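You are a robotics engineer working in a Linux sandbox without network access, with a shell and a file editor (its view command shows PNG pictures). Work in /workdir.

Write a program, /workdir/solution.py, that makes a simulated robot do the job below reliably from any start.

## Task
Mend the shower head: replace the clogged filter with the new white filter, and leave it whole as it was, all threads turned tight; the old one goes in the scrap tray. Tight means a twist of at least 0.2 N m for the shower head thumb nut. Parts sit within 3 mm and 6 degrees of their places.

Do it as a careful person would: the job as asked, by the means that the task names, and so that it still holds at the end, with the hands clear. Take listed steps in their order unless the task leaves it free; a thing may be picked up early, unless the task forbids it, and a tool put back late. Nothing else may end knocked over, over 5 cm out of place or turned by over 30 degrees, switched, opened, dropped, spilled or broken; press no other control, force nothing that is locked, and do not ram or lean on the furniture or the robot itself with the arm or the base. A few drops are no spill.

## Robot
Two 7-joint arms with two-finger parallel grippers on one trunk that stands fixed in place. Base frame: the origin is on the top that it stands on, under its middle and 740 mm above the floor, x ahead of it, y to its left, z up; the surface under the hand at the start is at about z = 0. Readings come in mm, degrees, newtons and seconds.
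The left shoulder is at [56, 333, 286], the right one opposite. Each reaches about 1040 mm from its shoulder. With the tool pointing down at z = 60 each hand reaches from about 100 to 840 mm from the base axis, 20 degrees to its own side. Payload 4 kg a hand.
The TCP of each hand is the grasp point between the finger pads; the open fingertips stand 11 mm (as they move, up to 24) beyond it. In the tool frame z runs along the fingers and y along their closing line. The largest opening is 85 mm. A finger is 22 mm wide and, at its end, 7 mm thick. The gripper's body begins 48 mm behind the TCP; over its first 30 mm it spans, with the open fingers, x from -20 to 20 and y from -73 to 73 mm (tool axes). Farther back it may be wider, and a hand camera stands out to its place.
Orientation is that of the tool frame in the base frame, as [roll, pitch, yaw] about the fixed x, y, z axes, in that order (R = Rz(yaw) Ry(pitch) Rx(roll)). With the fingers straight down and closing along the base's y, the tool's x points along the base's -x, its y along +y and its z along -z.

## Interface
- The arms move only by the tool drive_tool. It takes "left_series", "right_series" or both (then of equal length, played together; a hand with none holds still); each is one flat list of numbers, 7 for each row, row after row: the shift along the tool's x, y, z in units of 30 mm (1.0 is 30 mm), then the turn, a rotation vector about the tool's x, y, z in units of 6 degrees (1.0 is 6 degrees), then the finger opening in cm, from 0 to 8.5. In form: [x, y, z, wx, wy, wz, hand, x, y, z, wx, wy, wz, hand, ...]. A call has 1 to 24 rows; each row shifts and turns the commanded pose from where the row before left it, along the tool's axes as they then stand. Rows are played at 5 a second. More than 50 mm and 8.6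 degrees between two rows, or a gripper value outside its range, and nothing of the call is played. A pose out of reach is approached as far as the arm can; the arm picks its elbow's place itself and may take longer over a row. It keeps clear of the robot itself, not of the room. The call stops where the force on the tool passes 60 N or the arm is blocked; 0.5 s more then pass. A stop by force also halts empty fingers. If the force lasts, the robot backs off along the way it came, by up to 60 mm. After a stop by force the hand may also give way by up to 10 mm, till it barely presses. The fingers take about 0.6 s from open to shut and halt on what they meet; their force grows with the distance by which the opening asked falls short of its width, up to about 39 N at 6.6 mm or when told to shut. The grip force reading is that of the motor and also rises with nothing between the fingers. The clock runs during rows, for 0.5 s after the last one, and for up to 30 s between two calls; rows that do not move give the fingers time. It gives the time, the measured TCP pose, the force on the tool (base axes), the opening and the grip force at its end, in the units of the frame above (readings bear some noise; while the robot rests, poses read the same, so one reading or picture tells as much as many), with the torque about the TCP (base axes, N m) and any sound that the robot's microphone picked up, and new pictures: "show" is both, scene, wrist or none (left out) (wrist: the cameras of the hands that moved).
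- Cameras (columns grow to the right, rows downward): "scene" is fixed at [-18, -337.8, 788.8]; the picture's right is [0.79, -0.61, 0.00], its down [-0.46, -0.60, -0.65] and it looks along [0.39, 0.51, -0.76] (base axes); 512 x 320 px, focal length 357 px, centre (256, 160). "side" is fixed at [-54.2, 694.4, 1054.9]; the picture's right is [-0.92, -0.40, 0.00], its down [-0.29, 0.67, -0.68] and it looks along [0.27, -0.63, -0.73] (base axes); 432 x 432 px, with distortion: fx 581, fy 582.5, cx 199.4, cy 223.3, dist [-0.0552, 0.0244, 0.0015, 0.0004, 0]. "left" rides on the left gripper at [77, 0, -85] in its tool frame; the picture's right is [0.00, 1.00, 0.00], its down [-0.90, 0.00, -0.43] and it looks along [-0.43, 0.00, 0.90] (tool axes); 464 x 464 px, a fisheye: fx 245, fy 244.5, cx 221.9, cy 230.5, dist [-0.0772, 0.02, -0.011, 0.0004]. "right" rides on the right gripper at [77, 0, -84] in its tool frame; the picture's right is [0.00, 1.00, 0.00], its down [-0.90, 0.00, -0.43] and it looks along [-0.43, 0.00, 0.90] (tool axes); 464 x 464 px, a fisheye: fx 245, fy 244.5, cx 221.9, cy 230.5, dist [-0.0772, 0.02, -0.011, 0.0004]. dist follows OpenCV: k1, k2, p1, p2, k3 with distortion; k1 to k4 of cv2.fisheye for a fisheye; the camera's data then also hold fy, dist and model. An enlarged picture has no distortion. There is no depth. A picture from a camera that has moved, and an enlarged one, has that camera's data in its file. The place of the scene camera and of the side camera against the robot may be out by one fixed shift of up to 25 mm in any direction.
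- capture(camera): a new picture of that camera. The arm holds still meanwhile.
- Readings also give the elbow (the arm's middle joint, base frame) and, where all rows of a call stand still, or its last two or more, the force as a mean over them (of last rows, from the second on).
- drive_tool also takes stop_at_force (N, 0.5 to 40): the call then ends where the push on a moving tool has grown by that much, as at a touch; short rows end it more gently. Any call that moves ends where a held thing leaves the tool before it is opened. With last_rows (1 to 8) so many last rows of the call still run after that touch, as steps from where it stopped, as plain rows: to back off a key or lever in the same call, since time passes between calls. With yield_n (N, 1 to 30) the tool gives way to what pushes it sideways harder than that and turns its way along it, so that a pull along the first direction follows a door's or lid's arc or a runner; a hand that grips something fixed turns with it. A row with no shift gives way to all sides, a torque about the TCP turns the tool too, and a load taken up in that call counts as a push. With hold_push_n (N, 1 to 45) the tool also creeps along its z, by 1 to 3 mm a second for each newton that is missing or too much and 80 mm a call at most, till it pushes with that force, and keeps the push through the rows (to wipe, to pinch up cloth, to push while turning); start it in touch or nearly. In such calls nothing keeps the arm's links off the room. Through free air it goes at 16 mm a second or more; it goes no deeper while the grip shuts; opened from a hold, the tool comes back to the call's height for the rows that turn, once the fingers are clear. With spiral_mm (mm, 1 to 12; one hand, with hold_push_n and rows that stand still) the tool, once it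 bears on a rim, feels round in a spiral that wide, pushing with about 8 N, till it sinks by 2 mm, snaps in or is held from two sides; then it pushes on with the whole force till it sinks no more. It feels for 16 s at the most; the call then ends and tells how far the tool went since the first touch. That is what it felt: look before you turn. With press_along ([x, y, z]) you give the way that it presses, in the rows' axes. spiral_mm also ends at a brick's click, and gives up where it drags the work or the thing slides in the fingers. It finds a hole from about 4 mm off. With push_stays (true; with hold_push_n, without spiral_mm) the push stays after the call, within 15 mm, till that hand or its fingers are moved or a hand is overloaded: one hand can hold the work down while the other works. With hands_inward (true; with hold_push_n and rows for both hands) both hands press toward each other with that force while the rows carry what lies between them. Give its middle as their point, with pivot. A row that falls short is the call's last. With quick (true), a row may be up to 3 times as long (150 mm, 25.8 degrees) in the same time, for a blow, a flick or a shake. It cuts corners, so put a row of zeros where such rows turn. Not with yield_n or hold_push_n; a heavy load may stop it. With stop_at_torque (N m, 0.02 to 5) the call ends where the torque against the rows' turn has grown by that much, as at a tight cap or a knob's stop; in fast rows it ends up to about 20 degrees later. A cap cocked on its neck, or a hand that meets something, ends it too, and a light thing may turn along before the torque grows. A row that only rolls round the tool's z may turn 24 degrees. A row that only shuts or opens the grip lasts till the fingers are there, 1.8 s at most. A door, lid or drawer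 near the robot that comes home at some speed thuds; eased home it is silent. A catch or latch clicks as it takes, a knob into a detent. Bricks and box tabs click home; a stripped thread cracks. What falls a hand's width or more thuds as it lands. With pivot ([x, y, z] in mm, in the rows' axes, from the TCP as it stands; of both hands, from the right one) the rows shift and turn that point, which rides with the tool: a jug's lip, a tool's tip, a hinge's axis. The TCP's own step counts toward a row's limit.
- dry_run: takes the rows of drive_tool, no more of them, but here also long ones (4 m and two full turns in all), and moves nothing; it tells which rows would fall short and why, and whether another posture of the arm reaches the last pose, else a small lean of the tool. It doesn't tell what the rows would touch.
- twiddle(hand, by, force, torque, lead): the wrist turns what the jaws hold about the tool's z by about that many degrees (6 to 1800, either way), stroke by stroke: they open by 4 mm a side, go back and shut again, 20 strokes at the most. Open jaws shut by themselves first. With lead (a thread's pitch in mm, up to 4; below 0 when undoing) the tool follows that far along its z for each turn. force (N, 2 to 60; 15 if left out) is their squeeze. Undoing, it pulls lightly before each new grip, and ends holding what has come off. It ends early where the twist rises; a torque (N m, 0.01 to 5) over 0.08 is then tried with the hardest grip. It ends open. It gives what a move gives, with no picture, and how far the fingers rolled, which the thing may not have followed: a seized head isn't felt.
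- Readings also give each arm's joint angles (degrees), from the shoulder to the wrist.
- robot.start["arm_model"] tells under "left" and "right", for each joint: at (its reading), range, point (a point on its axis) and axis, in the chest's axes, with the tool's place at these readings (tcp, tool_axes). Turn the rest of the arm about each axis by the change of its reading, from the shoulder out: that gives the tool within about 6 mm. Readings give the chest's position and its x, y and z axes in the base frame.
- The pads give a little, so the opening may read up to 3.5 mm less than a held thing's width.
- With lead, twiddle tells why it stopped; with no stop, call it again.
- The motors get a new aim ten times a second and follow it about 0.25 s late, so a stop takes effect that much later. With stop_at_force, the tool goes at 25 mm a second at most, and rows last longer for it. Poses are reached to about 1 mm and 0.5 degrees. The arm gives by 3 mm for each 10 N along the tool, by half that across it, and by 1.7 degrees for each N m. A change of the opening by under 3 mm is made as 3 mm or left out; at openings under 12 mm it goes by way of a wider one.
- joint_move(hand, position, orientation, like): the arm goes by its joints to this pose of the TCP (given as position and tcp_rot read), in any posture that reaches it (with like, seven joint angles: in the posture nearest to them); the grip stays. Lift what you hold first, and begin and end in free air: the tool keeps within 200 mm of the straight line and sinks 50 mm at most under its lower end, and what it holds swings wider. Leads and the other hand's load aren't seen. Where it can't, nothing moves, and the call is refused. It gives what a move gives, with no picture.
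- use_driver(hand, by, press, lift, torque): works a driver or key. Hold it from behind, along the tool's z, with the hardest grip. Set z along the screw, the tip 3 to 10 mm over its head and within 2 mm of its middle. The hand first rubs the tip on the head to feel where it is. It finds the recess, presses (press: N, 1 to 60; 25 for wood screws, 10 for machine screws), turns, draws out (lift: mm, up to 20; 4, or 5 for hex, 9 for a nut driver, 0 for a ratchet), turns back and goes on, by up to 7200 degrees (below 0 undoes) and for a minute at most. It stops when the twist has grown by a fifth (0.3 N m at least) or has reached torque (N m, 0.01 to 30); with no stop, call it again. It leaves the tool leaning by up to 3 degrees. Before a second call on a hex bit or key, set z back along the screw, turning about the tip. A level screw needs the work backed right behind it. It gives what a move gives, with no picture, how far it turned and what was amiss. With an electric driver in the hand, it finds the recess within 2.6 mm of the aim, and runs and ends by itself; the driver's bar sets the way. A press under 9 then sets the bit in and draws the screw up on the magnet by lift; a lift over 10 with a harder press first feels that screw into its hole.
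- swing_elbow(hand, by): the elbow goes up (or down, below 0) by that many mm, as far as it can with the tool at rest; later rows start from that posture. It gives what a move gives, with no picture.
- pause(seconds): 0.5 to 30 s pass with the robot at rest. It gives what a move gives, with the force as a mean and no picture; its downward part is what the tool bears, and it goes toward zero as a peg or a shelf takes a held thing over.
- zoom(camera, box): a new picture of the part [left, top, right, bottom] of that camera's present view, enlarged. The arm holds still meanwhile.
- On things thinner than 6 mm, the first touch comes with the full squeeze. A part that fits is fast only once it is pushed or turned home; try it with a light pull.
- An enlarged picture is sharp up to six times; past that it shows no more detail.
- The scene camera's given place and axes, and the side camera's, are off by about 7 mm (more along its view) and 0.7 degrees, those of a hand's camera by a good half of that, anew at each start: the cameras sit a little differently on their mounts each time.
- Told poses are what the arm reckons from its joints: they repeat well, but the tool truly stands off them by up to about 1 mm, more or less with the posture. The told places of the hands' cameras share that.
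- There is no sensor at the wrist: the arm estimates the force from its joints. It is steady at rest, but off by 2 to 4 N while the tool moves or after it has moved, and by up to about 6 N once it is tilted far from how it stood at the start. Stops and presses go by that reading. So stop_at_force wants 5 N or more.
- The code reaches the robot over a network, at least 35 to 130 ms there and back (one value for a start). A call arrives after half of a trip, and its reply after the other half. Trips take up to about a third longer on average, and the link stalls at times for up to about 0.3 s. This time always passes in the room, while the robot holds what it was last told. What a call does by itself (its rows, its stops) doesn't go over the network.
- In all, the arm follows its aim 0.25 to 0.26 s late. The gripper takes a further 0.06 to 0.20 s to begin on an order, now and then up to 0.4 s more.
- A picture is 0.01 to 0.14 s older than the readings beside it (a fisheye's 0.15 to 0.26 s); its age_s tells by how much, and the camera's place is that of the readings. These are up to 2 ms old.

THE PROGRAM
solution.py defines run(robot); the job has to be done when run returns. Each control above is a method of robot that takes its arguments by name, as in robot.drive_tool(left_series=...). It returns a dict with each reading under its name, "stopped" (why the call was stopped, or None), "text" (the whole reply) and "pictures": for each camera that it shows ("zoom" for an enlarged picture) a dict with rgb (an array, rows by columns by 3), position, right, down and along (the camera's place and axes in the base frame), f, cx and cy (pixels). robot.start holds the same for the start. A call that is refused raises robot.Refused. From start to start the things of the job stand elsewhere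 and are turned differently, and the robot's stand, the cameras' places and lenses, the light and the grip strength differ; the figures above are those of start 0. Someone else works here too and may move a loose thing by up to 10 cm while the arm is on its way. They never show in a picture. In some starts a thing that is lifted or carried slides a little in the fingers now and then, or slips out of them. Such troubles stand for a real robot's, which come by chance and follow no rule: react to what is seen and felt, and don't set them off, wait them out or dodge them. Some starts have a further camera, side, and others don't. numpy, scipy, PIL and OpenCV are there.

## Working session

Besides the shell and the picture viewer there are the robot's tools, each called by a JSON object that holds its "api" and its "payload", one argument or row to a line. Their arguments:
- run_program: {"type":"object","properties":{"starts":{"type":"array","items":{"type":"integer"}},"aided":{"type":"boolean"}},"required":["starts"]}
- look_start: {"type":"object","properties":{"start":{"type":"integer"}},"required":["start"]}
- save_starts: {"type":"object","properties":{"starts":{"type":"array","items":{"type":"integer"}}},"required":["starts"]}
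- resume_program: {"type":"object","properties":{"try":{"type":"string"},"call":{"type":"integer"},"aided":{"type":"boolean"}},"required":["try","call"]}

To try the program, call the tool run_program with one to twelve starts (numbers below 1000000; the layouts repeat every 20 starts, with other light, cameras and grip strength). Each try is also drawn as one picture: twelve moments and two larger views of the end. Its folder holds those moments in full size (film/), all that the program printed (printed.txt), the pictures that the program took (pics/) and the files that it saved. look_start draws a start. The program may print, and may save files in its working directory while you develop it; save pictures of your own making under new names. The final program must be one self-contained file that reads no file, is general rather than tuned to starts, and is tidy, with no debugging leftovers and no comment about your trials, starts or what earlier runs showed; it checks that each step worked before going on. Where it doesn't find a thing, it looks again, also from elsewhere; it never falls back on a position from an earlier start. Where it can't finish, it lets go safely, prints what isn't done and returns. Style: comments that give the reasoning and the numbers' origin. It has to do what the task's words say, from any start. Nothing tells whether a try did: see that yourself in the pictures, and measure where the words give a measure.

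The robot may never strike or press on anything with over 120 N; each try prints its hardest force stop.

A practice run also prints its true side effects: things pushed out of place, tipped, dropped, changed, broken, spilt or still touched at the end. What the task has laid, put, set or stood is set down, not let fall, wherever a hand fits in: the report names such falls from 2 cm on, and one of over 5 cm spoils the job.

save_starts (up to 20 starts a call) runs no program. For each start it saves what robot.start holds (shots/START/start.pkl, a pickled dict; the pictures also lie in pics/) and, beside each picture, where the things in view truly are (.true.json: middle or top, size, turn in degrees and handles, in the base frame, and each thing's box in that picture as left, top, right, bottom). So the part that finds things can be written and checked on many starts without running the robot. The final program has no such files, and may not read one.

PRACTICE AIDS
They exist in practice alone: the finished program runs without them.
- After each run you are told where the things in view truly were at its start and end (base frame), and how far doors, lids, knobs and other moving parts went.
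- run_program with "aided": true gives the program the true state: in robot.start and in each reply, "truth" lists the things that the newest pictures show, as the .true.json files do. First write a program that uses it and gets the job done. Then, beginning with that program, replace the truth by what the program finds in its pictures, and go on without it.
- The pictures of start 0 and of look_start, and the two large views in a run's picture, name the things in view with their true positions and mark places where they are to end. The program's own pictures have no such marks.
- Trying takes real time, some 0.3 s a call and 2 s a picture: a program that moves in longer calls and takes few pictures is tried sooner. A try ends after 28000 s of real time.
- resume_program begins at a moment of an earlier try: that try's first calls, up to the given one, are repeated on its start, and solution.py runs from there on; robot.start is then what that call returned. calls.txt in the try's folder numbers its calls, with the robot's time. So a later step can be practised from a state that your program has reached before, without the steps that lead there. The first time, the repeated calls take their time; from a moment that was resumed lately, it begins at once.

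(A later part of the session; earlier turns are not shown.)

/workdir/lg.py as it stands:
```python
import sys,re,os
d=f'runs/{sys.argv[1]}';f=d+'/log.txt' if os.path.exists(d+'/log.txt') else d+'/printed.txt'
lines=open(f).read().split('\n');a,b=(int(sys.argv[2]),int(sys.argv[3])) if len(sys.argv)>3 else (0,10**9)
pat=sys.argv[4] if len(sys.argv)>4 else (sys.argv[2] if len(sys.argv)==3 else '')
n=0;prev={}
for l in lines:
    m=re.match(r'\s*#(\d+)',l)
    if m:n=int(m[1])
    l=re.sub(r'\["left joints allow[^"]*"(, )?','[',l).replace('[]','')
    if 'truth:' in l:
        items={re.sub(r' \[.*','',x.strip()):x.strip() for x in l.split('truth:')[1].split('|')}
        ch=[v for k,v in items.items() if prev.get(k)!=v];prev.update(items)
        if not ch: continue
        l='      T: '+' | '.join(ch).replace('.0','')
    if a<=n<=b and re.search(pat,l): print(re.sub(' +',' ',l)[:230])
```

```bash
cd /workdir && python3 lg.py 010_start1 20 60; echo ...; python3 lg.py 010_start1 155 175
```

```text
 #20 t31 calibrate_on>travel at [330.2, 209.7, 145.0] aim [329.8 209.2 145. ] yaw -0 w 85.1 g 0 F [-1.5, -1.4, -0.1] Mz -0.02 
 cal 6 [19, 24, 24, 24, 24, 23] (array([-1.24, 3.3 , -2.76, 0.33, 0.08, 0.01]), array([329.75, 209.49]), np.float64(0.23206367992945776))
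 #22 t34 surveys>travel at [324.8, 150.3, 329.9] aim [325. 150. 330.] yaw -0 w 85.1 g 0 F [-1.8, -0.5, -0.2] Mz -0.13 
 #24 t35 surveys>travel at [324.8, 150.7, 330.0] aim [325. 150. 330.] yaw -0 w 85.1 g 0 F [-1.8, -0.6, -0.3] Mz -0.13 
 #26 t37 locate>travel at [433.7, -12.1, 170.4] aim [433. -12. 170.] yaw -0 w 85.1 g 0 F [-1.9, 0.0, 0.1] Mz -0.06 
 fit[10] white filter [432.82 -13.71 20.78 -0. 0.01] sup 0.99
===== take off the thumb nut call 27
 #28 t40 locate>travel at [330.4, 210.0, 169.9] aim [329.7 209.5 170. ] yaw 0 w 85.1 g 0 F [-1.4, -0.9, -0.5] Mz -0.14 
 fit[11] thumb nut [329.82 209.59 114.82 0.04 0.06] sup 0.94
 #30 t42 bring>fetch at [330.3, 209.9, 157.1] aim [329.8 209.6 156.9] yaw -0 w 45.2 g 0 F [-1.2, -0.4, 0.7] Mz -0.04 
 #31 t44 bring>fetch at [330.5, 209.5, 126.7] aim [329.8 209.6 126.9] yaw -0 w 45.2 g 0 F [-0.4, -0.4, 0.0] Mz 0.00 
 #32 t45 fetch>settle at [330.3, 210.3, 126.6] aim [329.1 209.7 127.1] yaw -0 w 45.2 g 0 F [-0.2, -0.4, 0.0] Mz -0.13 
 #33 t46 fetch>settle at [329.8, 209.0, 127.7] aim [328.6 209. 127.4] yaw -0 w 45.2 g 0 F [-1.1, 0.5, -0.4] Mz -0.13 
 #34 t46 fetch>settle at [329.3, 209.9, 126.5] aim [328.6 209.6 126.6] yaw -0 w 45.2 g 0 F [-1.3, 0.0, -0.7] Mz -0.17 
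 #35 t48 fetch>shut_on at [329.4, 209.8, 126.6] aim [328.6 209.6 126.6] yaw -0 w 26.7 g 41 F [-1.3, 0.2, -0.4] Mz -0.16 
 #36 t52 unscrew>take_nut at [330.5, 209.2, 126.8] aim [329.7 209.5 126.9] yaw -150 w 35.6 g 0 F [-1.2, -0.8, -0.5] Mz -0.01 
 #37 t54 take_nut>shut_on at [331.0, 209.7, 126.9] aim [329.7 209.5 126.9] yaw -150 w 26.1 g 40 F [-1.1, 0.7, -0.3] Mz -0.13 
 #38 t58 draw_off>unscrew at [330.4, 209.7, 127.0] aim [329.7 209.5 127.7] yaw 90 w 25.1 g 37 F [-2.5, -1.7, 0.0] Mz -0.02 
 #39 t62 unscrew>take_nut at [330.2, 209.6, 128.2] aim [329.7 209.5 127.8] yaw -150 w 36.0 g 0 F [-1.0, 0.2, 0.5] Mz -0.06 
 #40 t64 take_nut>shut_on at [330.2, 209.7, 128.3] aim [329.7 209.5 127.8] yaw -150 w 26.7 g 41 F [-1.1, 0.4, 0.7] Mz -0.09 
 #41 t68 draw_off>unscrew at [330.3, 209.5, 129.0] aim [329.7 209.5 128.6] yaw 90 w 26.7 g 40 F [-3.0, -1.2, 0.5] Mz -0.01 
 #42 t72 unscrew>take_nut at [330.4, 209.4, 128.6] aim [329.7 209.5 128.6] yaw -150 w 36.3 g 0 F [-1.1, 0.5, 0.5] Mz 0.00 
 #43 t74 take_nut>shut_on at [330.4, 209.4, 128.6] aim [329.7 209.5 128.6] yaw -150 w 26.7 g 41 F [-1.1, 0.7, 0.5] Mz -0.03 
 #44 t77 draw_off>unscrew at [330.1, 209.2, 129.4] aim [329.7 209.5 129.4] yaw 90 w 26.7 g 41 F [-2.1, -1.5, -0.5] Mz -0.16 
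 #45 t81 unscrew>take_nut at [330.5, 209.4, 129.0] aim [329.7 209.5 129.4] yaw -150 w 36.3 g 0 F [-1.8, 0.4, 0.7] Mz -0.05 
 #46 t83 take_nut>shut_on at [330.4, 209.5, 129.0] aim [329.7 209.5 129.4] yaw -150 w 24.8 g 41 F [-1.6, 0.4, 0.7] Mz -0.07 
 #47 t86 draw_off>unscrew at [330.0, 208.6, 130.1] aim [329.7 209.5 130.2] yaw 90 w 24.8 g 40 F [-5.4, 1.1, 0.2] Mz -0.09 
 #48 t90 unscrew>take_nut at [330.8, 210.4, 129.9] aim [329.7 209.5 130.3] yaw -150 w 36.0 g 0 F [-1.8, -0.2, 0.6] Mz -0.05 
 #49 t92 take_nut>shut_on at [330.9, 210.3, 129.9] aim [329.7 209.5 130.3] yaw -150 w 26.4 g 41 F [-2.1, -0.5, 0.9] Mz -0.23 
 #50 t96 draw_off>unscrew at [330.7, 209.5, 130.9] aim [329.7 209.5 131.1] yaw 90 w 26.1 g 39 F [-4.0, 0.7, -0.1] Mz -0.13 
 #51 t100 unscrew>take_nut at [330.8, 210.0, 130.6] aim [329.7 209.5 131.1] yaw -150 w 36.0 g 0 F [-2.1, 0.4, -0.3] Mz -0.06 
 #52 t102 take_nut>shut_on at [331.1, 210.0, 130.7] aim [329.7 209.5 131.1] yaw -150 w 26.7 g 41 F [-2.0, 0.4, -0.2] Mz -0.06 
 #53 t105 draw_off>unscrew at [330.4, 208.9, 131.9] aim [329.7 209.5 131.9] yaw 90 w 26.7 g 42 F [-3.2, -1.3, 0.3] Mz -0.15 
 #54 t109 unscrew>take_nut at [330.9, 209.4, 131.7] aim [329.7 209.5 131.9] yaw -150 w 35.6 g 0 F [-0.6, -0.5, 0.3] Mz -0.15 
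 #55 t110 take_nut>shut_on at [330.9, 209.4, 131.8] aim [329.7 209.5 131.9] yaw -150 w 26.1 g 41 F [-0.7, -0.4, 0.6] Mz -0.10 
 #56 t114 draw_off>unscrew at [330.3, 208.9, 132.7] aim [329.7 209.5 132.7] yaw 90 w 25.1 g 37 F [-2.9, 0.5, 0.5] Mz -0.15 
 #57 t118 unscrew>take_nut at [330.4, 209.5, 132.3] aim [329.7 209.5 132.8] yaw -150 w 36.0 g 0 F [-1.4, 0.5, -0.8] Mz -0.03 
 #58 t119 take_nut>shut_on at [330.4, 209.5, 132.4] aim [329.7 209.5 132.8] yaw -150 w 26.4 g 41 F [-1.5, 0.5, -0.7] Mz -0.03 
 #59 t123 draw_off>unscrew at [330.4, 208.9, 133.0] aim [329.7 209.5 133.6] yaw 90 w 25.1 g 36 F [-2.9, -0.1, 0.1] Mz -0.21 
 #60 t127 unscrew>take_nut at [330.9, 209.9, 133.7] aim [329.7 209.5 133.6] yaw -150 w 36.0 g 0 F [-0.6, -0.3, 0.0] Mz -0.16 
...
 #155 t325 draw_off>unscrew at [331.2, 209.4, 135.8] aim [329.7 209.5 135.7] yaw 90 w 26.7 g 41 F [-1.4, -1.1, 0.9] Mz -0.05 
 #156 t326 draw_off>unscrew at [331.0, 210.0, 141.9] aim [329.7 209.5 141.7] yaw 90 w 26.7 g 41 F [-1.5, -0.7, -0.8] Mz -0.28 
 T: spray face [330, 210] z[61, 101] tilt0 | thumb nut [331, 211] z[115, 129] tilt1
 fit[20] spray face [329.65 209.53 101.07 0.59 0.04] sup 0.49
 #158 t328 draw_off>unscrew at [330.3, 209.7, 135.4] aim [329.7 209.5 134.7] yaw 90 w 26.7 g 41 F [-2.0, -0.8, 1.2] Mz 0.02 
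Trying the thumb nut again: the head comes up with it
 #159 t329 let_go>release at [330.4, 209.6, 134.3] aim [329.7 209.5 134.7] yaw 90 w 39.6 g 0 F [-1.0, -0.2, 0.4] Mz -0.05 
 #160 t330 let_go>release at [330.4, 210.1, 169.8] aim [329.7 209.5 170. ] yaw 90 w 39.6 g 0 F [-1.3, 0.4, -1.0] Mz -0.24 
 #161 t332 locate>travel at [330.5, 210.0, 169.8] aim [329.7 209.5 170. ] yaw -0 w 39.6 g 0 F [-1.3, 0.3, 0.1] Mz -0.15 
 T: thumb nut [330, 210] z[108, 122] tilt0
 fit[21] thumb nut [329.71 209.7 122.42 0.17 0.2 ] sup 0.94
 #163 t334 bring>fetch at [330.4, 210.8, 164.3] aim [329.7 209.7 164.4] yaw -0 w 45.5 g 0 F [-1.2, -0.5, 0.1] Mz -0.02 
 #164 t336 bring>fetch at [330.6, 209.9, 134.3] aim [329.7 209.7 134.4] yaw -0 w 45.5 g 0 F [-1.9, -0.6, 1.3] Mz -0.06 
 #165 t337 fetch>settle at [329.8, 209.4, 134.4] aim [328.8 209.5 134.5] yaw -0 w 45.5 g 0 F [-2.1, -0.8, 1.3] Mz -0.19 
 #166 t339 fetch>shut_on at [329.8, 209.4, 134.4] aim [328.8 209.5 134.5] yaw -0 w 26.7 g 41 F [-2.0, -0.3, 1.3] Mz -0.20 
 #167 t342 unscrew>take_nut at [330.7, 209.7, 134.3] aim [329.7 209.5 134.4] yaw -150 w 36.3 g 0 F [-2.3, -0.4, 1.0] Mz -0.17 
 #168 t344 take_nut>shut_on at [330.8, 209.7, 134.4] aim [329.7 209.5 134.4] yaw -150 w 26.7 g 41 F [-2.5, -0.3, 1.2] Mz -0.15 
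 #169 t347 draw_off>unscrew at [331.0, 209.4, 136.3] aim [329.7 209.5 135.2] yaw 90 w 26.4 g 39 F [-1.8, 0.4, 2.9] Mz -0.11 
 #170 t351 unscrew>take_nut at [330.8, 209.6, 134.8] aim [329.7 209.5 134.9] yaw -150 w 36.0 g 0 F [-2.0, -0.6, -1.8] Mz 0.05 ['heard: thud']
 #171 t352 take_nut>shut_on at [330.8, 209.6, 134.8] aim [329.7 209.5 134.9] yaw -150 w 18.2 g 0 F [-2.0, -0.5, -1.7] Mz 0.05 
Stopped: the fingers did not close on it
 #172 t353 let_go>release at [330.8, 209.6, 134.7] aim [329.7 209.5 134.9] yaw -150 w 39.3 g 0 F [-2.1, -0.7, -1.8] Mz 0.05 
 #173 t354 let_go>release at [330.7, 209.9, 170.0] aim [329.7 209.5 170. ] yaw -150 w 39.3 g 0 F [-2.4, -0.8, 0.1] Mz -0.19 
Not done: take off the thumb nut; take off the spray face; take off the swirl wheel; take off the flow limiter; lay the clogged filter in the scrap tray; put on the white filter; put on the flow limiter; put on the swirl wheel; pu
```

```bash
cd /workdir && python3 lg.py 010_start3 176 245
```

```text
 #177 t300 locate>travel at [308.5, -118.6, 169.8] aim [ 309.7 -119.1 170. ] yaw -0 w 51.7 g 0 F [2.2, -2.0, 0.6] Mz 0.16 
 fit[35] white filter [ 310.42 -118.52 23.02 0.11 -0.12] sup 0.99
===== put on the white filter call 178
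 #179 t302 locate>travel at [345.8, -27.4, 170.4] aim [346.9 -27.3 170. ] yaw -0 w 51.7 g 0 F [1.1, -3.0, -0.5] Mz -0.01 
 fit[36] white filter [346.81 -26.81 19.04 0.22 -0.27] sup 1.00
 #181 t305 bring>fetch at [345.6, -27.2, 63.4] aim [346.8 -26.8 63.6] yaw -90 w 57.6 g 0 F [1.1, -2.3, 0.9] Mz 0.10 
 #182 t307 bring>fetch at [345.0, -27.2, 34.2] aim [346.8 -26.8 33.6] yaw -90 w 57.6 g 0 F [3.7, -2.1, 1.4] Mz 0.24 
 #183 t308 fetch>settle at [347.4, -26.7, 33.0] aim [348.6 -26.4 33. ] yaw -90 w 57.6 g 0 F [2.6, -1.1, 0.7] Mz 0.16 
 #184 t309 fetch>settle at [347.4, -26.7, 33.2] aim [348. -26.5 33.6] yaw -90 w 57.6 g 0 F [2.5, -1.1, 0.7] Mz 0.17 
 #185 t310 fetch>settle at [346.0, -26.9, 34.4] aim [347.4 -26.6 34. ] yaw -90 w 57.6 g 0 F [2.6, -0.7, -0.6] Mz 0.06 
 #186 t311 fetch>shut_on at [346.0, -26.9, 34.4] aim [347.4 -26.6 34. ] yaw -90 w 30.8 g 0 F [2.7, -0.6, -0.6] Mz 0.06 
Trying the white filter again: the fingers did not close on it
 #187 t313 let_go>release at [346.1, -26.9, 34.4] aim [347.4 -26.6 34. ] yaw -90 w 51.7 g 0 F [2.4, -0.4, -0.5] Mz 0.06 
 #188 t315 let_go>release at [346.5, -26.9, 170.4] aim [347.4 -26.6 170. ] yaw -90 w 51.7 g 0 F [3.0, -0.2, -0.3] Mz -0.04 
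 #189 t317 locate>travel at [345.5, -26.9, 169.9] aim [346.8 -26.8 170. ] yaw -0 w 51.7 g 0 F [2.7, -1.6, -0.7] Mz 0.02 
 T: white filter [416, -83] z[9, 21] tilt0
 fit[37] white filter [361.55 -41.03 17.54 2.09 2.68] sup 0.05
 #191 t320 surveys>travel at [334.7, 95.2, 329.5] aim [335. 95. 330.] yaw -0 w 51.7 g 0 F [2.4, -1.6, 1.5] Mz 0.15 
 #193 t323 locate>travel at [418.0, -81.2, 170.0] aim [419. -81. 170.] yaw -0 w 51.7 g 0 F [2.0, -1.3, 1.2] Mz 0.08 
 fit[39] white filter [415.14 -82.69 19.49 0.03 -0.23] sup 1.00
 #195 t325 bring>fetch at [413.5, -83.3, 63.4] aim [415.1 -82.7 63.6] yaw -0 w 57.6 g 0 F [2.7, -2.1, 1.1] Mz 0.10 
 #196 t327 bring>fetch at [413.9, -83.4, 34.0] aim [415.1 -82.7 33.6] yaw -0 w 57.6 g 0 F [2.2, -1.2, 0.7] Mz 0.11 
 #197 t328 fetch>settle at [415.6, -82.4, 33.8] aim [416.3 -82. 33.2] yaw -0 w 57.6 g 0 F [0.9, -0.2, 0.3] Mz 0.11 
 #198 t329 fetch>settle at [414.8, -82.5, 33.6] aim [415.8 -82.3 33. ] yaw -0 w 57.6 g 0 F [1.4, -0.3, 0.2] Mz -0.03 
 #199 t330 fetch>settle at [414.8, -82.5, 33.5] aim [416.1 -82.5 33. ] yaw -0 w 57.6 g 0 F [1.5, -0.2, 0.4] Mz -0.03 
 #200 t332 fetch>shut_on at [414.8, -82.5, 33.5] aim [416.1 -82.5 33. ] yaw -0 w 40.0 g 33 F [1.3, -0.2, 0.5] Mz -0.05 
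 #201 t333 bring>fetch at [414.7, -83.5, 48.1] aim [416.1 -82.5 48. ] yaw -0 w 40.0 g 33 F [2.9, -0.8, -1.4] Mz -0.06 
 T: white filter [416, -83] z[24, 36] tilt0
 fit[40] white filter [415.34 -82.64 34.41 0.07 -0.36] sup 0.95
 #203 t337 find_tip>travel at [295.1, 160.9, 169.8] aim [295.4 160.5 170. ] yaw -0 w 40.0 g 33 F [1.7, -2.2, 0.6] Mz 0.03 
 T: white filter [296, 161] z[145, 157] tilt0
 fit[41] tip [330.2 159.97 112. -0. -0. ] sup 1.00
 fit[42] white filter [295.31 161.25 156.62 0.07 -0.34] sup 0.96
 #206 t338 bring_over>settle at [330.1, 159.2, 169.8] aim [330.2 159.2 170. ] yaw -0 w 40.0 g 33 F [2.4, 1.0, 1.7] Mz 0.07 
 #207 t339 bring_over>settle at [330.0, 159.2, 169.7] aim [330. 159.6 170. ] yaw -0 w 40.0 g 33 F [2.2, 1.0, 1.4] Mz 0.08 
 #208 t340 bring_over>settle at [330.0, 159.2, 169.7] aim [329.9 160. 170.1] yaw -0 w 40.0 g 33 F [2.3, 0.9, 1.4] Mz 0.07 
 #209 t342 stack>enter at [329.8, 159.9, 143.0] aim [329.9 160. 143.2] yaw -0 w 40.0 g 33 F [1.9, -2.2, 2.8] Mz 0.11 
 #210 t343 enter>press at [329.7, 159.8, 141.8] aim [329.9 160. 142.1] yaw -0 w 40.0 g 33 F [2.2, -2.9, 2.3] Mz 0.08 
 T: white filter [331, 160] z[118, 130] tilt0
 fit[43] white filter [330.22 160.51 128.71 0.08 -0.35] sup 0.95
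 #212 t344 bring_over>settle at [329.8, 159.7, 141.9] aim [329.8 159.4 142.1] yaw -0 w 40.0 g 33 F [2.2, -2.9, 2.6] Mz 0.07 
 #213 t345 bring_over>settle at [329.1, 159.1, 142.0] aim [329.6 158.9 142. ] yaw -0 w 40.0 g 33 F [2.8, -2.0, 1.5] Mz 0.19 
 #214 t346 bring_over>settle at [329.1, 159.1, 142.0] aim [330.1 159. 141.8] yaw -0 w 40.0 g 33 F [2.8, -2.0, 1.5] Mz 0.18 
 #215 t347 enter>press at [329.9, 158.4, 139.9] aim [330.1 159. 139.8] yaw -0 w 40.0 g 33 F [1.0, -1.6, 1.4] Mz 0.39 
 #216 t348 enter>press at [330.0, 158.4, 137.8] aim [330.1 159. 137.8] yaw -0 w 40.0 g 32 F [1.4, -0.8, 0.1] Mz 0.31 
 #217 t349 enter>press at [330.1, 158.6, 135.8] aim [330.1 159. 135.8] yaw -0 w 40.0 g 33 F [1.2, 0.0, 0.5] Mz 0.02 
 #218 t350 enter>press at [329.9, 159.3, 133.5] aim [330.1 159. 133.8] yaw -0 w 40.0 g 33 F [1.1, -1.3, 1.4] Mz 0.05 
 #219 t351 enter>press at [330.1, 159.0, 131.8] aim [330.1 159. 131.8] yaw -0 w 40.0 g 33 F [2.0, -1.7, 1.0] Mz 0.16 
 #220 t352 enter>press at [330.1, 159.3, 129.6] aim [330.1 159. 129.8] yaw -0 w 40.0 g 33 F [3.4, -1.1, 1.7] Mz 0.09 
 #221 t353 stack>press at [329.7, 158.8, 125.2] aim [330.1 159. 124.8] yaw -0 w 40.0 g 33 F [1.4, -1.8, 1.5] Mz 0.09 
 #222 t354 stack>press at [329.9, 159.2, 119.5] aim [330.1 159. 119.8] yaw -0 w 40.0 g 33 F [0.9, -0.9, 1.3] Mz 0.05 
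 #223 t355 stack>press at [329.7, 158.9, 114.2] aim [330.1 159. 114.8] yaw -0 w 40.0 g 34 F [2.7, -3.0, 1.1] Mz 0.20 
 #224 t356 stack>press at [329.7, 159.5, 109.7] aim [330.1 159. 109.8] yaw -0 w 40.0 g 33 F [2.6, -1.8, 0.9] Mz 0.15 
 #225 t356 stack>press at [329.7, 158.9, 105.0] aim [330.1 159. 104.8] yaw -0 w 40.0 g 33 F [2.0, -1.5, 1.3] Mz 0.29 
 #226 t358 stack>press at [329.8, 158.9, 99.7] aim [330.1 159. 99.8] yaw -0 w 40.0 g 33 F [1.5, -1.0, 3.2] Mz 0.22 
 #227 t358 stack>press at [329.7, 158.8, 94.6] aim [330.1 159. 94.8] yaw -0 w 40.0 g 33 F [1.1, -1.0, 0.5] Mz 0.10 
 #228 t359 stack>press at [329.6, 158.9, 89.6] aim [330.1 159. 89.8] yaw -0 w 40.0 g 33 F [2.0, -1.2, 0.3] Mz 0.20 
 #229 t360 stack>press at [329.8, 159.0, 85.3] aim [330.1 159. 84.8] yaw -0 w 40.0 g 33 F [2.8, -0.2, 0.6] Mz 0.26 
 #230 t361 stack>press at [329.8, 159.0, 85.2] aim [330.1 159. 83.3] yaw -0 w 40.0 g 33 F [2.0, -0.3, 6.3] Mz 0.27 
 #231 t362 stack>press at [329.9, 159.0, 85.2] aim [330.1 159. 81.9] yaw -0 w 40.0 g 33 F [1.6, 0.0, 8.9] Mz 0.27 
 #232 t363 stack>press at [330.0, 159.0, 85.2] aim [330.1 159. 80.5] yaw -0 w 40.0 g 33 F [0.6, 0.7, 14.7] Mz 0.28 
 #233 t364 stack>press at [330.0, 159.0, 85.2] aim [330.1 159. 79.1] yaw -0 w 40.0 g 33 F [0.0, 0.6, 17.9] Mz 0.28 
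 #234 t365 stack>press at [329.9, 158.8, 84.8] aim [330.1 159. 77.7] yaw -0 w 40.0 g 34 F [-0.5, 1.0, 21.4] Mz 0.18 
 #235 t366 stack>press at [330.0, 158.8, 84.3] aim [330.1 159. 76.7] yaw -0 w 40.0 g 33 F [-0.5, 0.6, 21.7] Mz 0.21 
 #236 t367 bring>stack at [330.0, 158.8, 84.3] aim [330. 158.8 83.8] yaw -0 w 40.0 g 33 F [2.7, -1.4, 2.9] Mz 0.21 
 #237 t368 stack>release at [329.9, 159.0, 83.1] aim [330. 158.8 83.8] yaw -0 w 52.0 g 0 F [3.1, -1.7, -0.5] Mz 0.26 
 #238 t370 stack>release at [330.3, 159.3, 170.0] aim [330. 158.8 170. ] yaw -0 w 52.0 g 0 F [3.7, -2.0, 1.7] Mz 0.01 
 #239 t371 locate>travel at [330.0, 160.5, 170.4] aim [330.4 160.5 170. ] yaw -0 w 52.0 g 0 F [4.3, -2.2, 0.2] Mz 0.17 
 T: white filter [331, 159] z[61, 73] tilt0 | body [330, 159] z[9, 112] tilt0
 fit[44] white filter [330.17 159.59 71.3 0.14 -0.29] sup 0.84
===== put on the flow limiter call 240
 #241 t373 locate>travel at [434.5, 104.2, 169.4] aim [434.8 104.5 170. ] yaw -0 w 52.0 g 0 F [2.3, -2.0, -1.1] Mz -0.02 
 fit[45] flow limiter [434.77 104.33 18.88 0.07 -0.11] sup 1.00
 #243 t375 bring>fetch at [434.0, 104.2, 64.3] aim [434.8 104.3 64.7] yaw -0 w 47.9 g 0 F [2.0, -1.8, 0.7] Mz -0.17 
 #244 t377 bring>fetch at [434.1, 103.5, 33.9] aim [434.8 104.3 34.7] yaw -0 w 47.9 g 0 F [4.9, -1.6, 0.7] Mz -0.01 
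 #245 t378 fetch>settle at [434.7, 104.5, 35.2] aim [435.5 105.1 35.5] yaw -0 w 47.9 g 0 F [4.0, -1.8, 0.2] Mz -0.08 
```

```bash
cd /workdir && for r in 0 3; do python3 lg.py 010_start$r | grep -n -B4 -A2 "did not get there" | head -40; echo; done
```

```text
720- #657 t1118 locate>travel at [351.5, 133.9, 170.4] aim [352. 134. 170.] yaw 0 w 36.0 g 0 F [1.7, 1.1, -0.2] Mz 0.03 
721- fit[123] spray face [346.7 121.19 46.76 -1.32 -2.45] sup 0.15
722- #659 t1120 locate>travel at [343.6, 39.4, 170.4] aim [ 316. -214. 170.] yaw 0 w 36.0 g 0 F [-0.1, 0.6, -0.4] Mz 0.08 ['left hand out of reach, approached as far as the arm can: row 4 (row 4: joint 1 at its end (1 is at the should
723- #660 t1120 locate>travel at [343.5, 39.7, 170.5] aim [ 316. -214. 170.] yaw 0 w 36.0 g 0 F [-0.1, 0.6, -0.3] Mz 0.08 
724:Trying the thumb nut again: the hand did not get there
725- #661 t1121 let_go>release at [343.5, 39.7, 170.5] aim [343.5 39.7 170.5] yaw 0 w 36.0 g 0 F [0.0, 0.6, -0.3] Mz 0.07 
726- #662 t1122 let_go>release at [343.5, 39.6, 170.5] aim [343.5 39.7 170.5] yaw 0 w 36.0 g 0 F [0.1, 0.5, -0.3] Mz 0.09 
--
849- #774 t1419 locate>travel at [358.1, 103.9, 169.8] aim [358. 104. 170.] yaw 0 w 36.0 g 0 F [0.6, -0.7, -0.4] Mz 0.04 
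850- fit[140] spray face [348.55 100.26 47.29 -1.92 0.45] sup 0.18
851- #776 t1421 locate>travel at [352.3, 38.4, 170.3] aim [ 318. -230. 170.] yaw 0 w 36.0 g 0 F [0.4, 0.6, -0.1] Mz 0.03 ['left hand out of reach, approached as far as the arm can: row 3 (row 3: joint 1 at its end (1 is at the shoulde
852- #777 t1422 locate>travel at [352.3, 38.6, 170.6] aim [ 318. -230. 170.] yaw 0 w 36.0 g 0 F [0.4, 0.5, 0.0] Mz 0.02 
853:Trying the thumb nut again: the hand did not get there
854- #778 t1423 let_go>release at [352.3, 38.6, 170.5] aim [352.3 38.6 170.6] yaw 0 w 36.0 g 0 F [0.3, 0.7, -0.1] Mz 0.04 
855- #779 t1424 let_go>release at [352.3, 38.6, 170.5] aim [352.3 38.6 170.6] yaw 0 w 36.0 g 0 F [0.5, 0.7, -0.1] Mz 0.03 

773- #703 t1232 locate>travel at [352.6, 183.4, 169.7] aim [353. 183. 170.] yaw -0 w 35.5 g 0 F [1.2, -3.4, 1.5] Mz 0.02 
774- fit[137] spray face [344.73 169.7 44.51 0.53 -1.52] sup 0.35
775- #705 t1235 locate>travel at [339.9, 39.8, 170.5] aim [ 319. -163. 170.] yaw 0 w 35.5 g 0 F [1.1, -1.0, -1.2] Mz 0.04 ['left hand out of reach, approached as far as the arm can: row 6 (row 6: joint 1 at its end (1 is at the should
776- #706 t1236 locate>travel at [339.9, 40.1, 170.6] aim [ 319. -163. 170.] yaw 0 w 35.5 g 0 F [1.2, -0.8, -1.3] Mz 0.03 
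777:Trying the thumb nut again: the hand did not get there
778- #707 t1236 let_go>release at [339.9, 40.1, 170.6] aim [339.9 40.1 170.6] yaw 0 w 35.5 g 0 F [1.4, -0.6, -1.2] Mz 0.03 
779- #708 t1238 let_go>release at [339.9, 40.1, 170.6] aim [339.9 40.1 170.6] yaw 0 w 35.5 g 0 F [1.2, -0.8, -1.6] Mz 0.04 
--
896- colour fails spray face
897- #813 t1530 surveys>travel at [335.4, 94.8, 329.3] aim [335. 95. 330.] yaw 0 w 36.4 g 0 F [1.7, -0.1, -0.5] Mz 0.08 
898- #815 t1532 locate>travel at [331.8, 23.8, 289.7] aim [ 317. -179. 170.] yaw 0 w 36.4 g 0 F [2.1, 0.1, 0.6] Mz 0.12 ['left hand out of reach, approached as far as the arm can: row 3 (row 3: joint 1 at its end (1 is at the shoulder
899- #816 t1533 locate>travel at [331.9, 24.5, 289.6] aim [ 317. -179. 170.] yaw 0 w 36.4 g 0 F [1.5, -0.1, 0.1] Mz 0.13 
900:Trying the thumb nut again: the hand did not get there
901- #817 t1534 let_go>release at [331.9, 24.5, 289.6] aim [331.9 24.5 289.6] yaw 0 w 36.4 g 0 F [1.4, 0.0, 0.0] Mz 0.14 
902- #818 t1535 let_go>release at [331.9, 24.5, 289.6] aim [331.9 24.5 289.6] yaw 0 w 36.4 g 0 F [1.5, -0.1, 0.0] Mz 0.14 
```

```bash
cd /workdir && python3 lg.py 010_start3 | awk '/screw the thumb nut tight/{f=1} f' | head -120 | cut -c1-200
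```

```text
===== screw the thumb nut tight call 348
 #349 t484 locate>travel at [395.3, 285.5, 169.6] aim [395.2 285.7 170. ] yaw -0 w 68.0 g 0 F [2.6, -2.1, 0.0] Mz -0.08 
 fit[63] thumb nut [395.41 285.78 22.81 -0. -0.04] sup 0.93
 #351 t486 bring>fetch at [395.6, 285.7, 64.5] aim [395.4 285.8 64.9] yaw -0 w 45.2 g 0 F [1.8, -0.4, 2.2] Mz 0.15 
 #352 t488 bring>fetch at [395.4, 285.4, 34.0] aim [395.4 285.8 34.9] yaw -0 w 45.2 g 0 F [1.5, -1.6, 2.5] Mz 0.12 
 #353 t489 fetch>settle at [395.7, 285.4, 35.2] aim [395.4 286.2 35.8] yaw -0 w 45.2 g 0 F [1.6, -0.8, 1.6] Mz 0.18 
 #354 t490 fetch>settle at [395.6, 285.5, 35.0] aim [395.1 286.6 35.5] yaw -0 w 45.2 g 0 F [1.4, -0.7, 1.7] Mz 0.18 
 #355 t492 fetch>shut_on at [394.7, 286.0, 34.8] aim [395.1 286.6 35.5] yaw -0 w 26.9 g 41 F [2.3, -0.5, 1.3] Mz 0.06 
 #356 t493 bring>fetch at [394.9, 286.1, 50.1] aim [395.1 286.6 50.5] yaw -0 w 26.9 g 40 F [1.0, -1.5, -0.6] Mz -0.05 
 T: thumb nut [395, 286] z[24, 39] tilt1
 fit[64] thumb nut [394.46 286.69 37.45 0.64 -0.9 ] sup 0.88
 #358 t496 find_tip>travel at [294.7, 160.5, 169.7] aim [295.4 160.5 170. ] yaw -0 w 26.9 g 41 F [1.6, -0.7, 0.4] Mz 0.09 
 T: thumb nut [295, 161] z[144, 158] tilt1
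 fit[65] tip [330.69 159.98 112. 0. -0. ] sup 0.96
 fit[66] thumb nut [294.17 160.99 156.5 0.99 -0.71] sup 0.88
 #361 t498 bring_over>settle at [331.8, 159.2, 169.5] aim [331.7 159.3 170. ] yaw -0 w 26.9 g 41 F [3.3, -1.9, -0.5] Mz -0.04 
 #362 t498 bring_over>settle at [331.6, 159.1, 169.7] aim [330.9 159.4 170.2] yaw -0 w 26.9 g 41 F [3.3, -2.0, -0.5] Mz -0.05 
 #363 t500 bring_over>settle at [330.5, 160.0, 169.7] aim [330.3 159.6 170.2] yaw -0 w 26.9 g 40 F [3.9, -2.0, 1.2] Mz -0.01 
 #364 t501 fasten>enter at [330.5, 159.5, 144.8] aim [330.3 159.6 145.2] yaw -0 w 26.9 g 40 F [2.5, -1.3, 1.5] Mz 0.19 
 #365 t502 enter>press at [330.4, 159.6, 143.7] aim [330.3 159.6 144.3] yaw -0 w 26.9 g 40 F [2.0, -1.5, 1.6] Mz 0.14 
 T: thumb nut [331, 160] z[118, 133] tilt1
 fit[67] thumb nut [329.9 160.01 131.31 0.93 -1.01] sup 0.89
 #367 t503 bring_over>settle at [330.4, 159.5, 143.8] aim [330.8 159.3 144.3] yaw -0 w 26.9 g 40 F [2.5, -1.4, 1.6] Mz 0.12 
 #368 t504 bring_over>settle at [331.0, 159.1, 143.4] aim [331.3 159.1 144.2] yaw -0 w 26.9 g 41 F [1.7, -2.4, 1.2] Mz 0.18 
 #369 t505 enter>press at [331.3, 159.1, 142.5] aim [331.3 159.1 142.2] yaw -0 w 26.9 g 40 F [2.7, -2.0, 0.6] Mz 0.08 
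 #370 t506 enter>press at [331.1, 159.0, 140.0] aim [331.3 159.1 140.2] yaw -0 w 26.9 g 40 F [2.7, -3.4, -0.2] Mz 0.22 
 #371 t507 enter>press at [331.2, 159.2, 138.0] aim [331.3 159.1 138.2] yaw -0 w 26.9 g 40 F [1.8, -3.9, 0.5] Mz 0.14 
 #372 t508 enter>press at [331.0, 159.1, 135.9] aim [331.3 159.1 136.2] yaw -0 w 26.9 g 40 F [2.5, -0.7, 0.9] Mz 0.12 
 #373 t509 enter>press at [330.9, 158.9, 134.4] aim [331.3 159.1 134.2] yaw -0 w 26.9 g 40 F [1.5, -1.4, 1.4] Mz -0.07 
 #374 t510 enter>press at [331.0, 158.9, 134.4] aim [331.3 159.1 132.2] yaw -0 w 26.9 g 40 F [0.8, -0.6, 6.7] Mz -0.06 
 #375 t512 bring>fasten at [330.4, 158.7, 132.8] aim [331.3 159.1 132.2] yaw 89 w 26.0 g 37 F [1.3, -1.0, 4.3] Mz -0.45 
 #376 t516 bring>fasten at [331.5, 159.2, 131.8] aim [331.3 159.1 130.8] yaw -150 w 24.8 g 23 F [-0.1, -1.1, 3.5] Mz -0.03 
 T: white filter [331, 159] z[61, 73] tilt1 | flow limiter [331, 160] z[73, 84] tilt1 | swirl wheel [331, 159] z[84, 95] tilt1 | spray face [331, 159] z[61, 102] tilt1 | thumb nut [331, 159] z[108, 12
 fit[68] thumb nut [332.06 160.53 121.19 0.07 0.69] sup 0.87
 #378 t520 fasten>take_nut at [330.5, 160.4, 133.3] aim [330.4 160.5 133.1] yaw 90 w 36.0 g 0 F [1.2, -1.4, 0.3] Mz -0.03 
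 #379 t521 take_nut>shut_on at [330.6, 160.2, 133.2] aim [330.4 160.5 133.1] yaw 90 w 26.9 g 30 F [1.0, -0.9, 0.3] Mz -0.01 
 #380 t525 bring>fasten at [330.8, 160.5, 131.8] aim [330.4 160.5 131.7] yaw -150 w 26.4 g 29 F [3.2, -0.4, 0.1] Mz 0.21 
 T: white filter [331, 160] z[61, 74] tilt1 | flow limiter [331, 161] z[73, 84] tilt1 | swirl wheel [331, 161] z[84, 96] tilt1 | spray face [331, 160] z[61, 102] tilt1 | thumb nut [331, 161] z[107, 12
 fit[69] thumb nut [331.95 162.24 120.18 -1.04 0.45] sup 0.87
 #382 t529 fasten>take_nut at [330.3, 159.9, 132.0] aim [330.4 160.5 132.1] yaw 90 w 36.4 g 0 F [2.4, -2.8, 0.5] Mz 0.08 
 #383 t530 take_nut>shut_on at [330.2, 159.8, 132.0] aim [330.4 160.5 132.1] yaw 90 w 26.9 g 36 F [2.4, -3.1, 0.7] Mz 0.08 
 #384 t534 bring>fasten at [330.5, 160.4, 130.9] aim [330.4 160.5 130.7] yaw -150 w 26.9 g 36 F [1.9, -0.3, 1.9] Mz -0.03 
 T: white filter [331, 160] z[61, 73] tilt0 | flow limiter [330, 160] z[73, 84] tilt0 | swirl wheel [330, 160] z[84, 95] tilt0 | spray face [330, 160] z[61, 101] tilt0 | thumb nut [330, 161] z[106, 12
 fit[70] thumb nut [331.48 161.79 118.95 -0.49 -0.14] sup 0.89
 #386 t538 fasten>take_nut at [330.4, 160.4, 130.7] aim [330.4 160.5 130.9] yaw 90 w 36.4 g 0 F [2.4, -1.1, 1.4] Mz 0.03 
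 #387 t540 take_nut>shut_on at [330.3, 160.4, 130.7] aim [330.4 160.5 130.9] yaw 90 w 25.2 g 24 F [2.2, -1.2, 1.8] Mz 0.03 
 #388 t543 bring>fasten at [330.7, 160.6, 129.7] aim [330.4 160.5 129.5] yaw -150 w 25.2 g 24 F [2.3, -2.7, 1.4] Mz 0.06 
 T: white filter [331, 160] z[61, 73] tilt1 | flow limiter [331, 161] z[73, 84] tilt1 | swirl wheel [331, 160] z[84, 95] tilt1 | spray face [330, 160] z[61, 101] tilt1 | thumb nut [331, 161] z[105, 11
 fit[71] thumb nut [331.84 161.81 118.2 -0.64 0.41] sup 0.89
 #390 t548 fasten>take_nut at [330.3, 160.3, 129.8] aim [330.4 160.5 130.1] yaw 90 w 36.0 g 0 F [3.7, -2.3, 2.7] Mz -0.02 
 #391 t549 take_nut>shut_on at [330.2, 160.2, 129.8] aim [330.4 160.5 130.1] yaw 90 w 26.4 g 32 F [3.4, -2.1, 2.6] Mz -0.01 
 #392 t553 bring>fasten at [330.9, 160.3, 129.0] aim [330.4 160.5 128.7] yaw -150 w 24.8 g 23 F [2.0, -0.8, 1.1] Mz 0.09 
 T: spray face [331, 160] z[61, 102] tilt1 | thumb nut [331, 161] z[104, 119] tilt1 | body [331, 160] z[9, 113] tilt1
 fit[72] thumb nut [332.16 161.71 117.57 -0.6 0.48] sup 0.84
 #394 t557 fasten>take_nut at [330.6, 159.6, 129.6] aim [330.4 160.5 129.5] yaw 90 w 36.0 g 0 F [0.3, -3.6, 0.3] Mz -0.01 
 #395 t558 take_nut>shut_on at [330.3, 160.6, 129.6] aim [330.4 160.5 129.5] yaw 90 w 26.9 g 36 F [1.7, -2.3, 1.2] Mz -0.10 
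 #396 t563 bring>fasten at [330.1, 160.4, 128.2] aim [330.4 160.5 128.1] yaw -150 w 26.4 g 36 F [0.4, -1.9, 2.7] Mz 0.09 
 T: white filter [331, 160] z[61, 73] tilt0 | flow limiter [330, 161] z[73, 84] tilt0 | swirl wheel [330, 160] z[84, 95] tilt0 | spray face [330, 160] z[61, 101] tilt0 | thumb nut [331, 161] z[104, 11
 fit[73] thumb nut [331.55 161.91 116.73 -0.52 0.16] sup 0.84
 #398 t567 fasten>take_nut at [330.1, 160.3, 128.4] aim [330.4 160.5 128.7] yaw 90 w 36.0 g 0 F [2.9, -2.3, 1.9] Mz 0.04 
 #399 t568 take_nut>shut_on at [330.2, 160.2, 128.5] aim [330.4 160.5 128.7] yaw 90 w 26.9 g 36 F [2.8, -2.2, 2.3] Mz 0.04 
 #400 t572 bring>fasten at [330.9, 160.4, 127.5] aim [330.4 160.5 127.3] yaw -150 w 26.9 g 36 F [0.5, -2.4, 3.3] Mz -0.01 
 T: flow limiter [330, 160] z[73, 84] tilt0 | thumb nut [331, 161] z[103, 117] tilt0 | body [330, 160] z[9, 112] tilt0
 fit[74] thumb nut [331.8 161.66 115.72 -0.41 0.26] sup 0.88
 #402 t575 tighten>take_nut at [330.5, 160.2, 127.0] aim [330.4 160.5 127.4] yaw 30 w 36.4 g 0 F [0.0, -1.9, 0.3] Mz -0.05 
 #403 t577 take_nut>shut_on at [330.6, 160.2, 127.1] aim [330.4 160.5 127.4] yaw 30 w 26.9 g 36 F [0.0, -1.6, 0.5] Mz -0.04 
 #404 t622 fasten>tighten at [330.3, 161.0, 125.3] aim [330.4 160.5 127.4] yaw -101 w 40.0 g 0 F [4.0, -3.6, 1.5] Mz 0.03 STOP the twist at the wrist rose to the torque asked for ['fingers rolled: 533
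 #405 t624 tighten>take_nut at [330.3, 160.8, 127.2] aim [330.4 160.5 127.4] yaw 30 w 36.0 g 0 F [1.8, -0.1, 0.5] Mz 0.08 
 #406 t626 take_nut>shut_on at [330.5, 160.7, 127.3] aim [330.4 160.5 127.4] yaw 30 w 26.0 g 32 F [1.2, -0.6, 1.0] Mz 0.02 
 #407 t627 fasten>tighten at [331.0, 160.4, 127.4] aim [330.4 160.5 127.4] yaw 20 w 26.9 g 35 F [2.8, -2.0, 0.2] Mz 0.20 
 #408 t629 fasten>tighten at [330.6, 160.3, 127.2] aim [330.4 160.5 127.4] yaw 20 w 36.4 g 0 F [1.8, -1.3, 0.3] Mz 0.02 
 #409 t630 tighten>take_nut at [331.0, 160.4, 127.3] aim [330.4 160.5 127.4] yaw 30 w 36.4 g 0 F [3.8, -0.7, 0.9] Mz 0.15 
 #410 t632 take_nut>shut_on at [331.0, 160.6, 127.5] aim [330.4 160.5 127.4] yaw 30 w 25.7 g 32 F [4.3, -1.7, 0.6] Mz 0.13 
 #411 t633 fasten>tighten at [331.0, 160.3, 127.3] aim [330.4 160.5 127.4] yaw 21 w 26.9 g 36 F [2.9, -3.5, 1.7] Mz 0.44 
 #412 t635 fasten>tighten at [331.0, 160.3, 127.3] aim [330.4 160.5 127.4] yaw 20 w 36.4 g 0 F [2.4, -2.8, 1.8] Mz 0.04 
 #413 t636 tighten>release at [331.0, 160.3, 127.3] aim [330.4 160.5 127.4] yaw 20 w 36.4 g 0 F [2.5, -3.0, 1.6] Mz 0.05 
 #414 t637 tighten>release at [330.7, 160.4, 170.4] aim [330.4 160.5 170. ] yaw 20 w 36.4 g 0 F [2.5, -2.8, 0.5] Mz -0.05 
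 #415 t639 locate>travel at [395.8, 285.9, 169.9] aim [395.4 285.8 170. ] yaw 0 w 36.4 g 0 F [2.7, -2.9, -1.0] Mz -0.05 
 T: white filter [330, 159] z[61, 73] tilt0 | spray face [329, 159] z[61, 101] tilt0 | thumb nut [330, 160] z[101, 115] tilt0
 fit[75] thumb nut [409.24 286.93 21.57 2.74 -1.24] sup 0.10
 #417 t643 surveys>travel at [335.1, 95.2, 330.0] aim [335. 95. 330.] yaw 0 w 36.4 g 0 F [2.4, 0.4, -0.4] Mz 0.14 
 #419 t645 locate>travel at [303.2, 185.2, 170.4] aim [303. 185. 170.] yaw 0 w 36.4 g 0 F [4.1, -2.0, 1.4] Mz -0.09 
 fit[77] thumb nut [308.63 182.66 28.15 4.77 0.1 ] sup 0.27
 #421 t647 locate>travel at [330.8, 160.5, 169.8] aim [330.4 160.5 170. ] yaw 0 w 36.4 g 0 F [2.9, -2.3, 0.5] Mz 0.07 
 fit[78] thumb nut [329.51 160.56 113.78 -0.22 -0.29] sup 0.94
 #423 t648 locate>travel at [330.7, 160.5, 170.0] aim [330.4 160.5 170. ] yaw 0 w 36.4 g 0 F [2.8, -2.3, 0.6] Mz 0.09 
 fit[79] spray face [329.49 160.14 100.31 0.14 -1.05] sup 0.77
 colour fails spray face
 #425 t651 surveys>travel at [334.8, 95.1, 330.1] aim [335. 95. 330.] yaw 0 w 36.4 g 0 F [2.1, -0.3, 0.8] Mz -0.02 
 #427 t653 locate>travel at [357.3, 135.3, 169.7] aim [357. 135. 170.] yaw 0 w 36.4 g 0 F [4.9, -2.4, 1.2] Mz 0.21 
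 fit[81] spray face [346.36 149.48 46.74 -0.67 0.38] sup 0.21
 #429 t656 locate>travel at [254.5, -109.0, 170.4] aim [ 255. -109. 170.] yaw 0 w 36.4 g 0 F [1.4, -1.8, 2.3] Mz 0.12 
 fit[82] spray face [ 253.37 -104.11 44.03 -0.52 0.64] sup 0.19
 #431 t657 locate>travel at [321.0, -178.4, 170.4] aim [ 321. -179. 170.] yaw 0 w 36.4 g 0 F [2.1, -1.3, -0.7] Mz 0.04 
 fit[83] spray face [ 307.13 -163.9 49.65 -2.45 -1.85] sup 0.21
 #433 t660 locate>travel at [330.3, 160.8, 170.1] aim [330.4 160.5 170. ] yaw 0 w 36.4 g 0 F [1.1, -1.3, 1.5] Mz -0.01 
 fit[84] spray face [329.38 160.04 100.08 0.27 -1.05] sup 0.79
 colour fails spray face
 #435 t665 surveys>travel at [335.1, -104.8, 329.8] aim [ 335. -105. 330.] yaw 0 w 36.4 g 0 F [1.7, -2.0, 1.7] Mz -0.07 
 #437 t668 locate>travel at [352.5, 125.6, 169.5] aim [353. 125. 170.] yaw 0 w 36.4 g 0 F [2.9, -3.5, 1.5] Mz -0.07 
 fit[86] spray face [346.53 139.71 47.6 0.83 0.41] sup 0.20
 #439 t670 locate>travel at [250.9, -121.2, 170.1] aim [ 251. -121. 170.] yaw 0 w 36.4 g 0 F [3.3, -0.1, -1.1] Mz -0.08 
 fit[87] spray face [ 247.51 -111.95 50.79 -1.49 0.68] sup 0.14
 #441 t674 locate>travel at [310.6, 213.0, 169.8] aim [311. 213. 170.] yaw 0 w 36.4 g 0 F [2.9, -3.3, 0.2] Mz -0.05 
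 fit[88] spray face [320.68 200.81 45.63 1.79 -0.86] sup 0.19
 #443 t675 locate>travel at [330.6, 160.5, 169.7] aim [330.4 160.5 170. ] yaw 0 w 36.4 g 0 F [2.9, -2.6, 0.5] Mz 0.05 
 fit[89] spray face [329.32 160.11 100.58 0.02 -1.08] sup 0.77
 colour fails spray face
 #445 t679 surveys>travel at [334.9, 315.6, 329.6] aim [335. 315. 330.] yaw 0 w 36.4 g 0 F [1.5, -2.2, 0.2] Mz -0.06 
 #447 t681 locate>travel at [353.5, 185.6, 169.8] aim [353. 185. 170.] yaw 0 w 36.4 g 0 F [2.5, -2.2, -0.7] Mz -0.06 
 fit[91] spray face [347.48 171.85 48.77 0.25 0.42] sup 0.23
 #449 t684 locate>travel at [323.2, -161.4, 170.1] aim [ 323. -161. 170.] yaw 0 w 36.4 g 0 F [1.8, -1.2, 1.7] Mz -0.01 
 fit[92] spray face [ 332.53 -145.53 50.13 -1.8 -0.05] sup 0.27
 #451 t686 locate>travel at [256.9, -101.1, 170.6] aim [ 257. -101. 170.] yaw 0 w 36.4 g 0 F [1.9, -0.4, 0.6] Mz -0.09 
 fit[93] spray face [ 248.08 -106.03 50.51 1.46 0.04] sup 0.14
 #453 t689 locate>travel at [330.0, 161.0, 169.9] aim [330.4 160.5 170. ] yaw 0 w 36.4 g 0 F [2.8, -2.5, -0.9] Mz 0.17 
 fit[94] spray face [329.7 160.1 100.27 0.31 -1.13] sup 0.75
 colour fails spray face
 #455 t692 surveys>travel at [435.1, 155.6, 330.1] aim [435. 155. 330.] yaw 0 w 36.4 g 0 F [2.0, -3.6, 0.8] Mz -0.07 
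 #457 t695 locate>travel at [213.3, 12.9, 169.6] aim [213. 13. 170.] yaw 0 w 36.4 g 0 F [2.9, -1.5, 0.3] Mz -0.01 Traceback (most recent call last):
  File "/workdir/lg.py", line 15, in <module>
    if a<=n<=b and re.search(pat,l): print(re.sub(' +',' ',l)[:230])
                                     ~~~~~^^^^^^^^^^^^^^^^^^^^^^^^^^
BrokenPipeError: [Errno 32] Broken pipe
```

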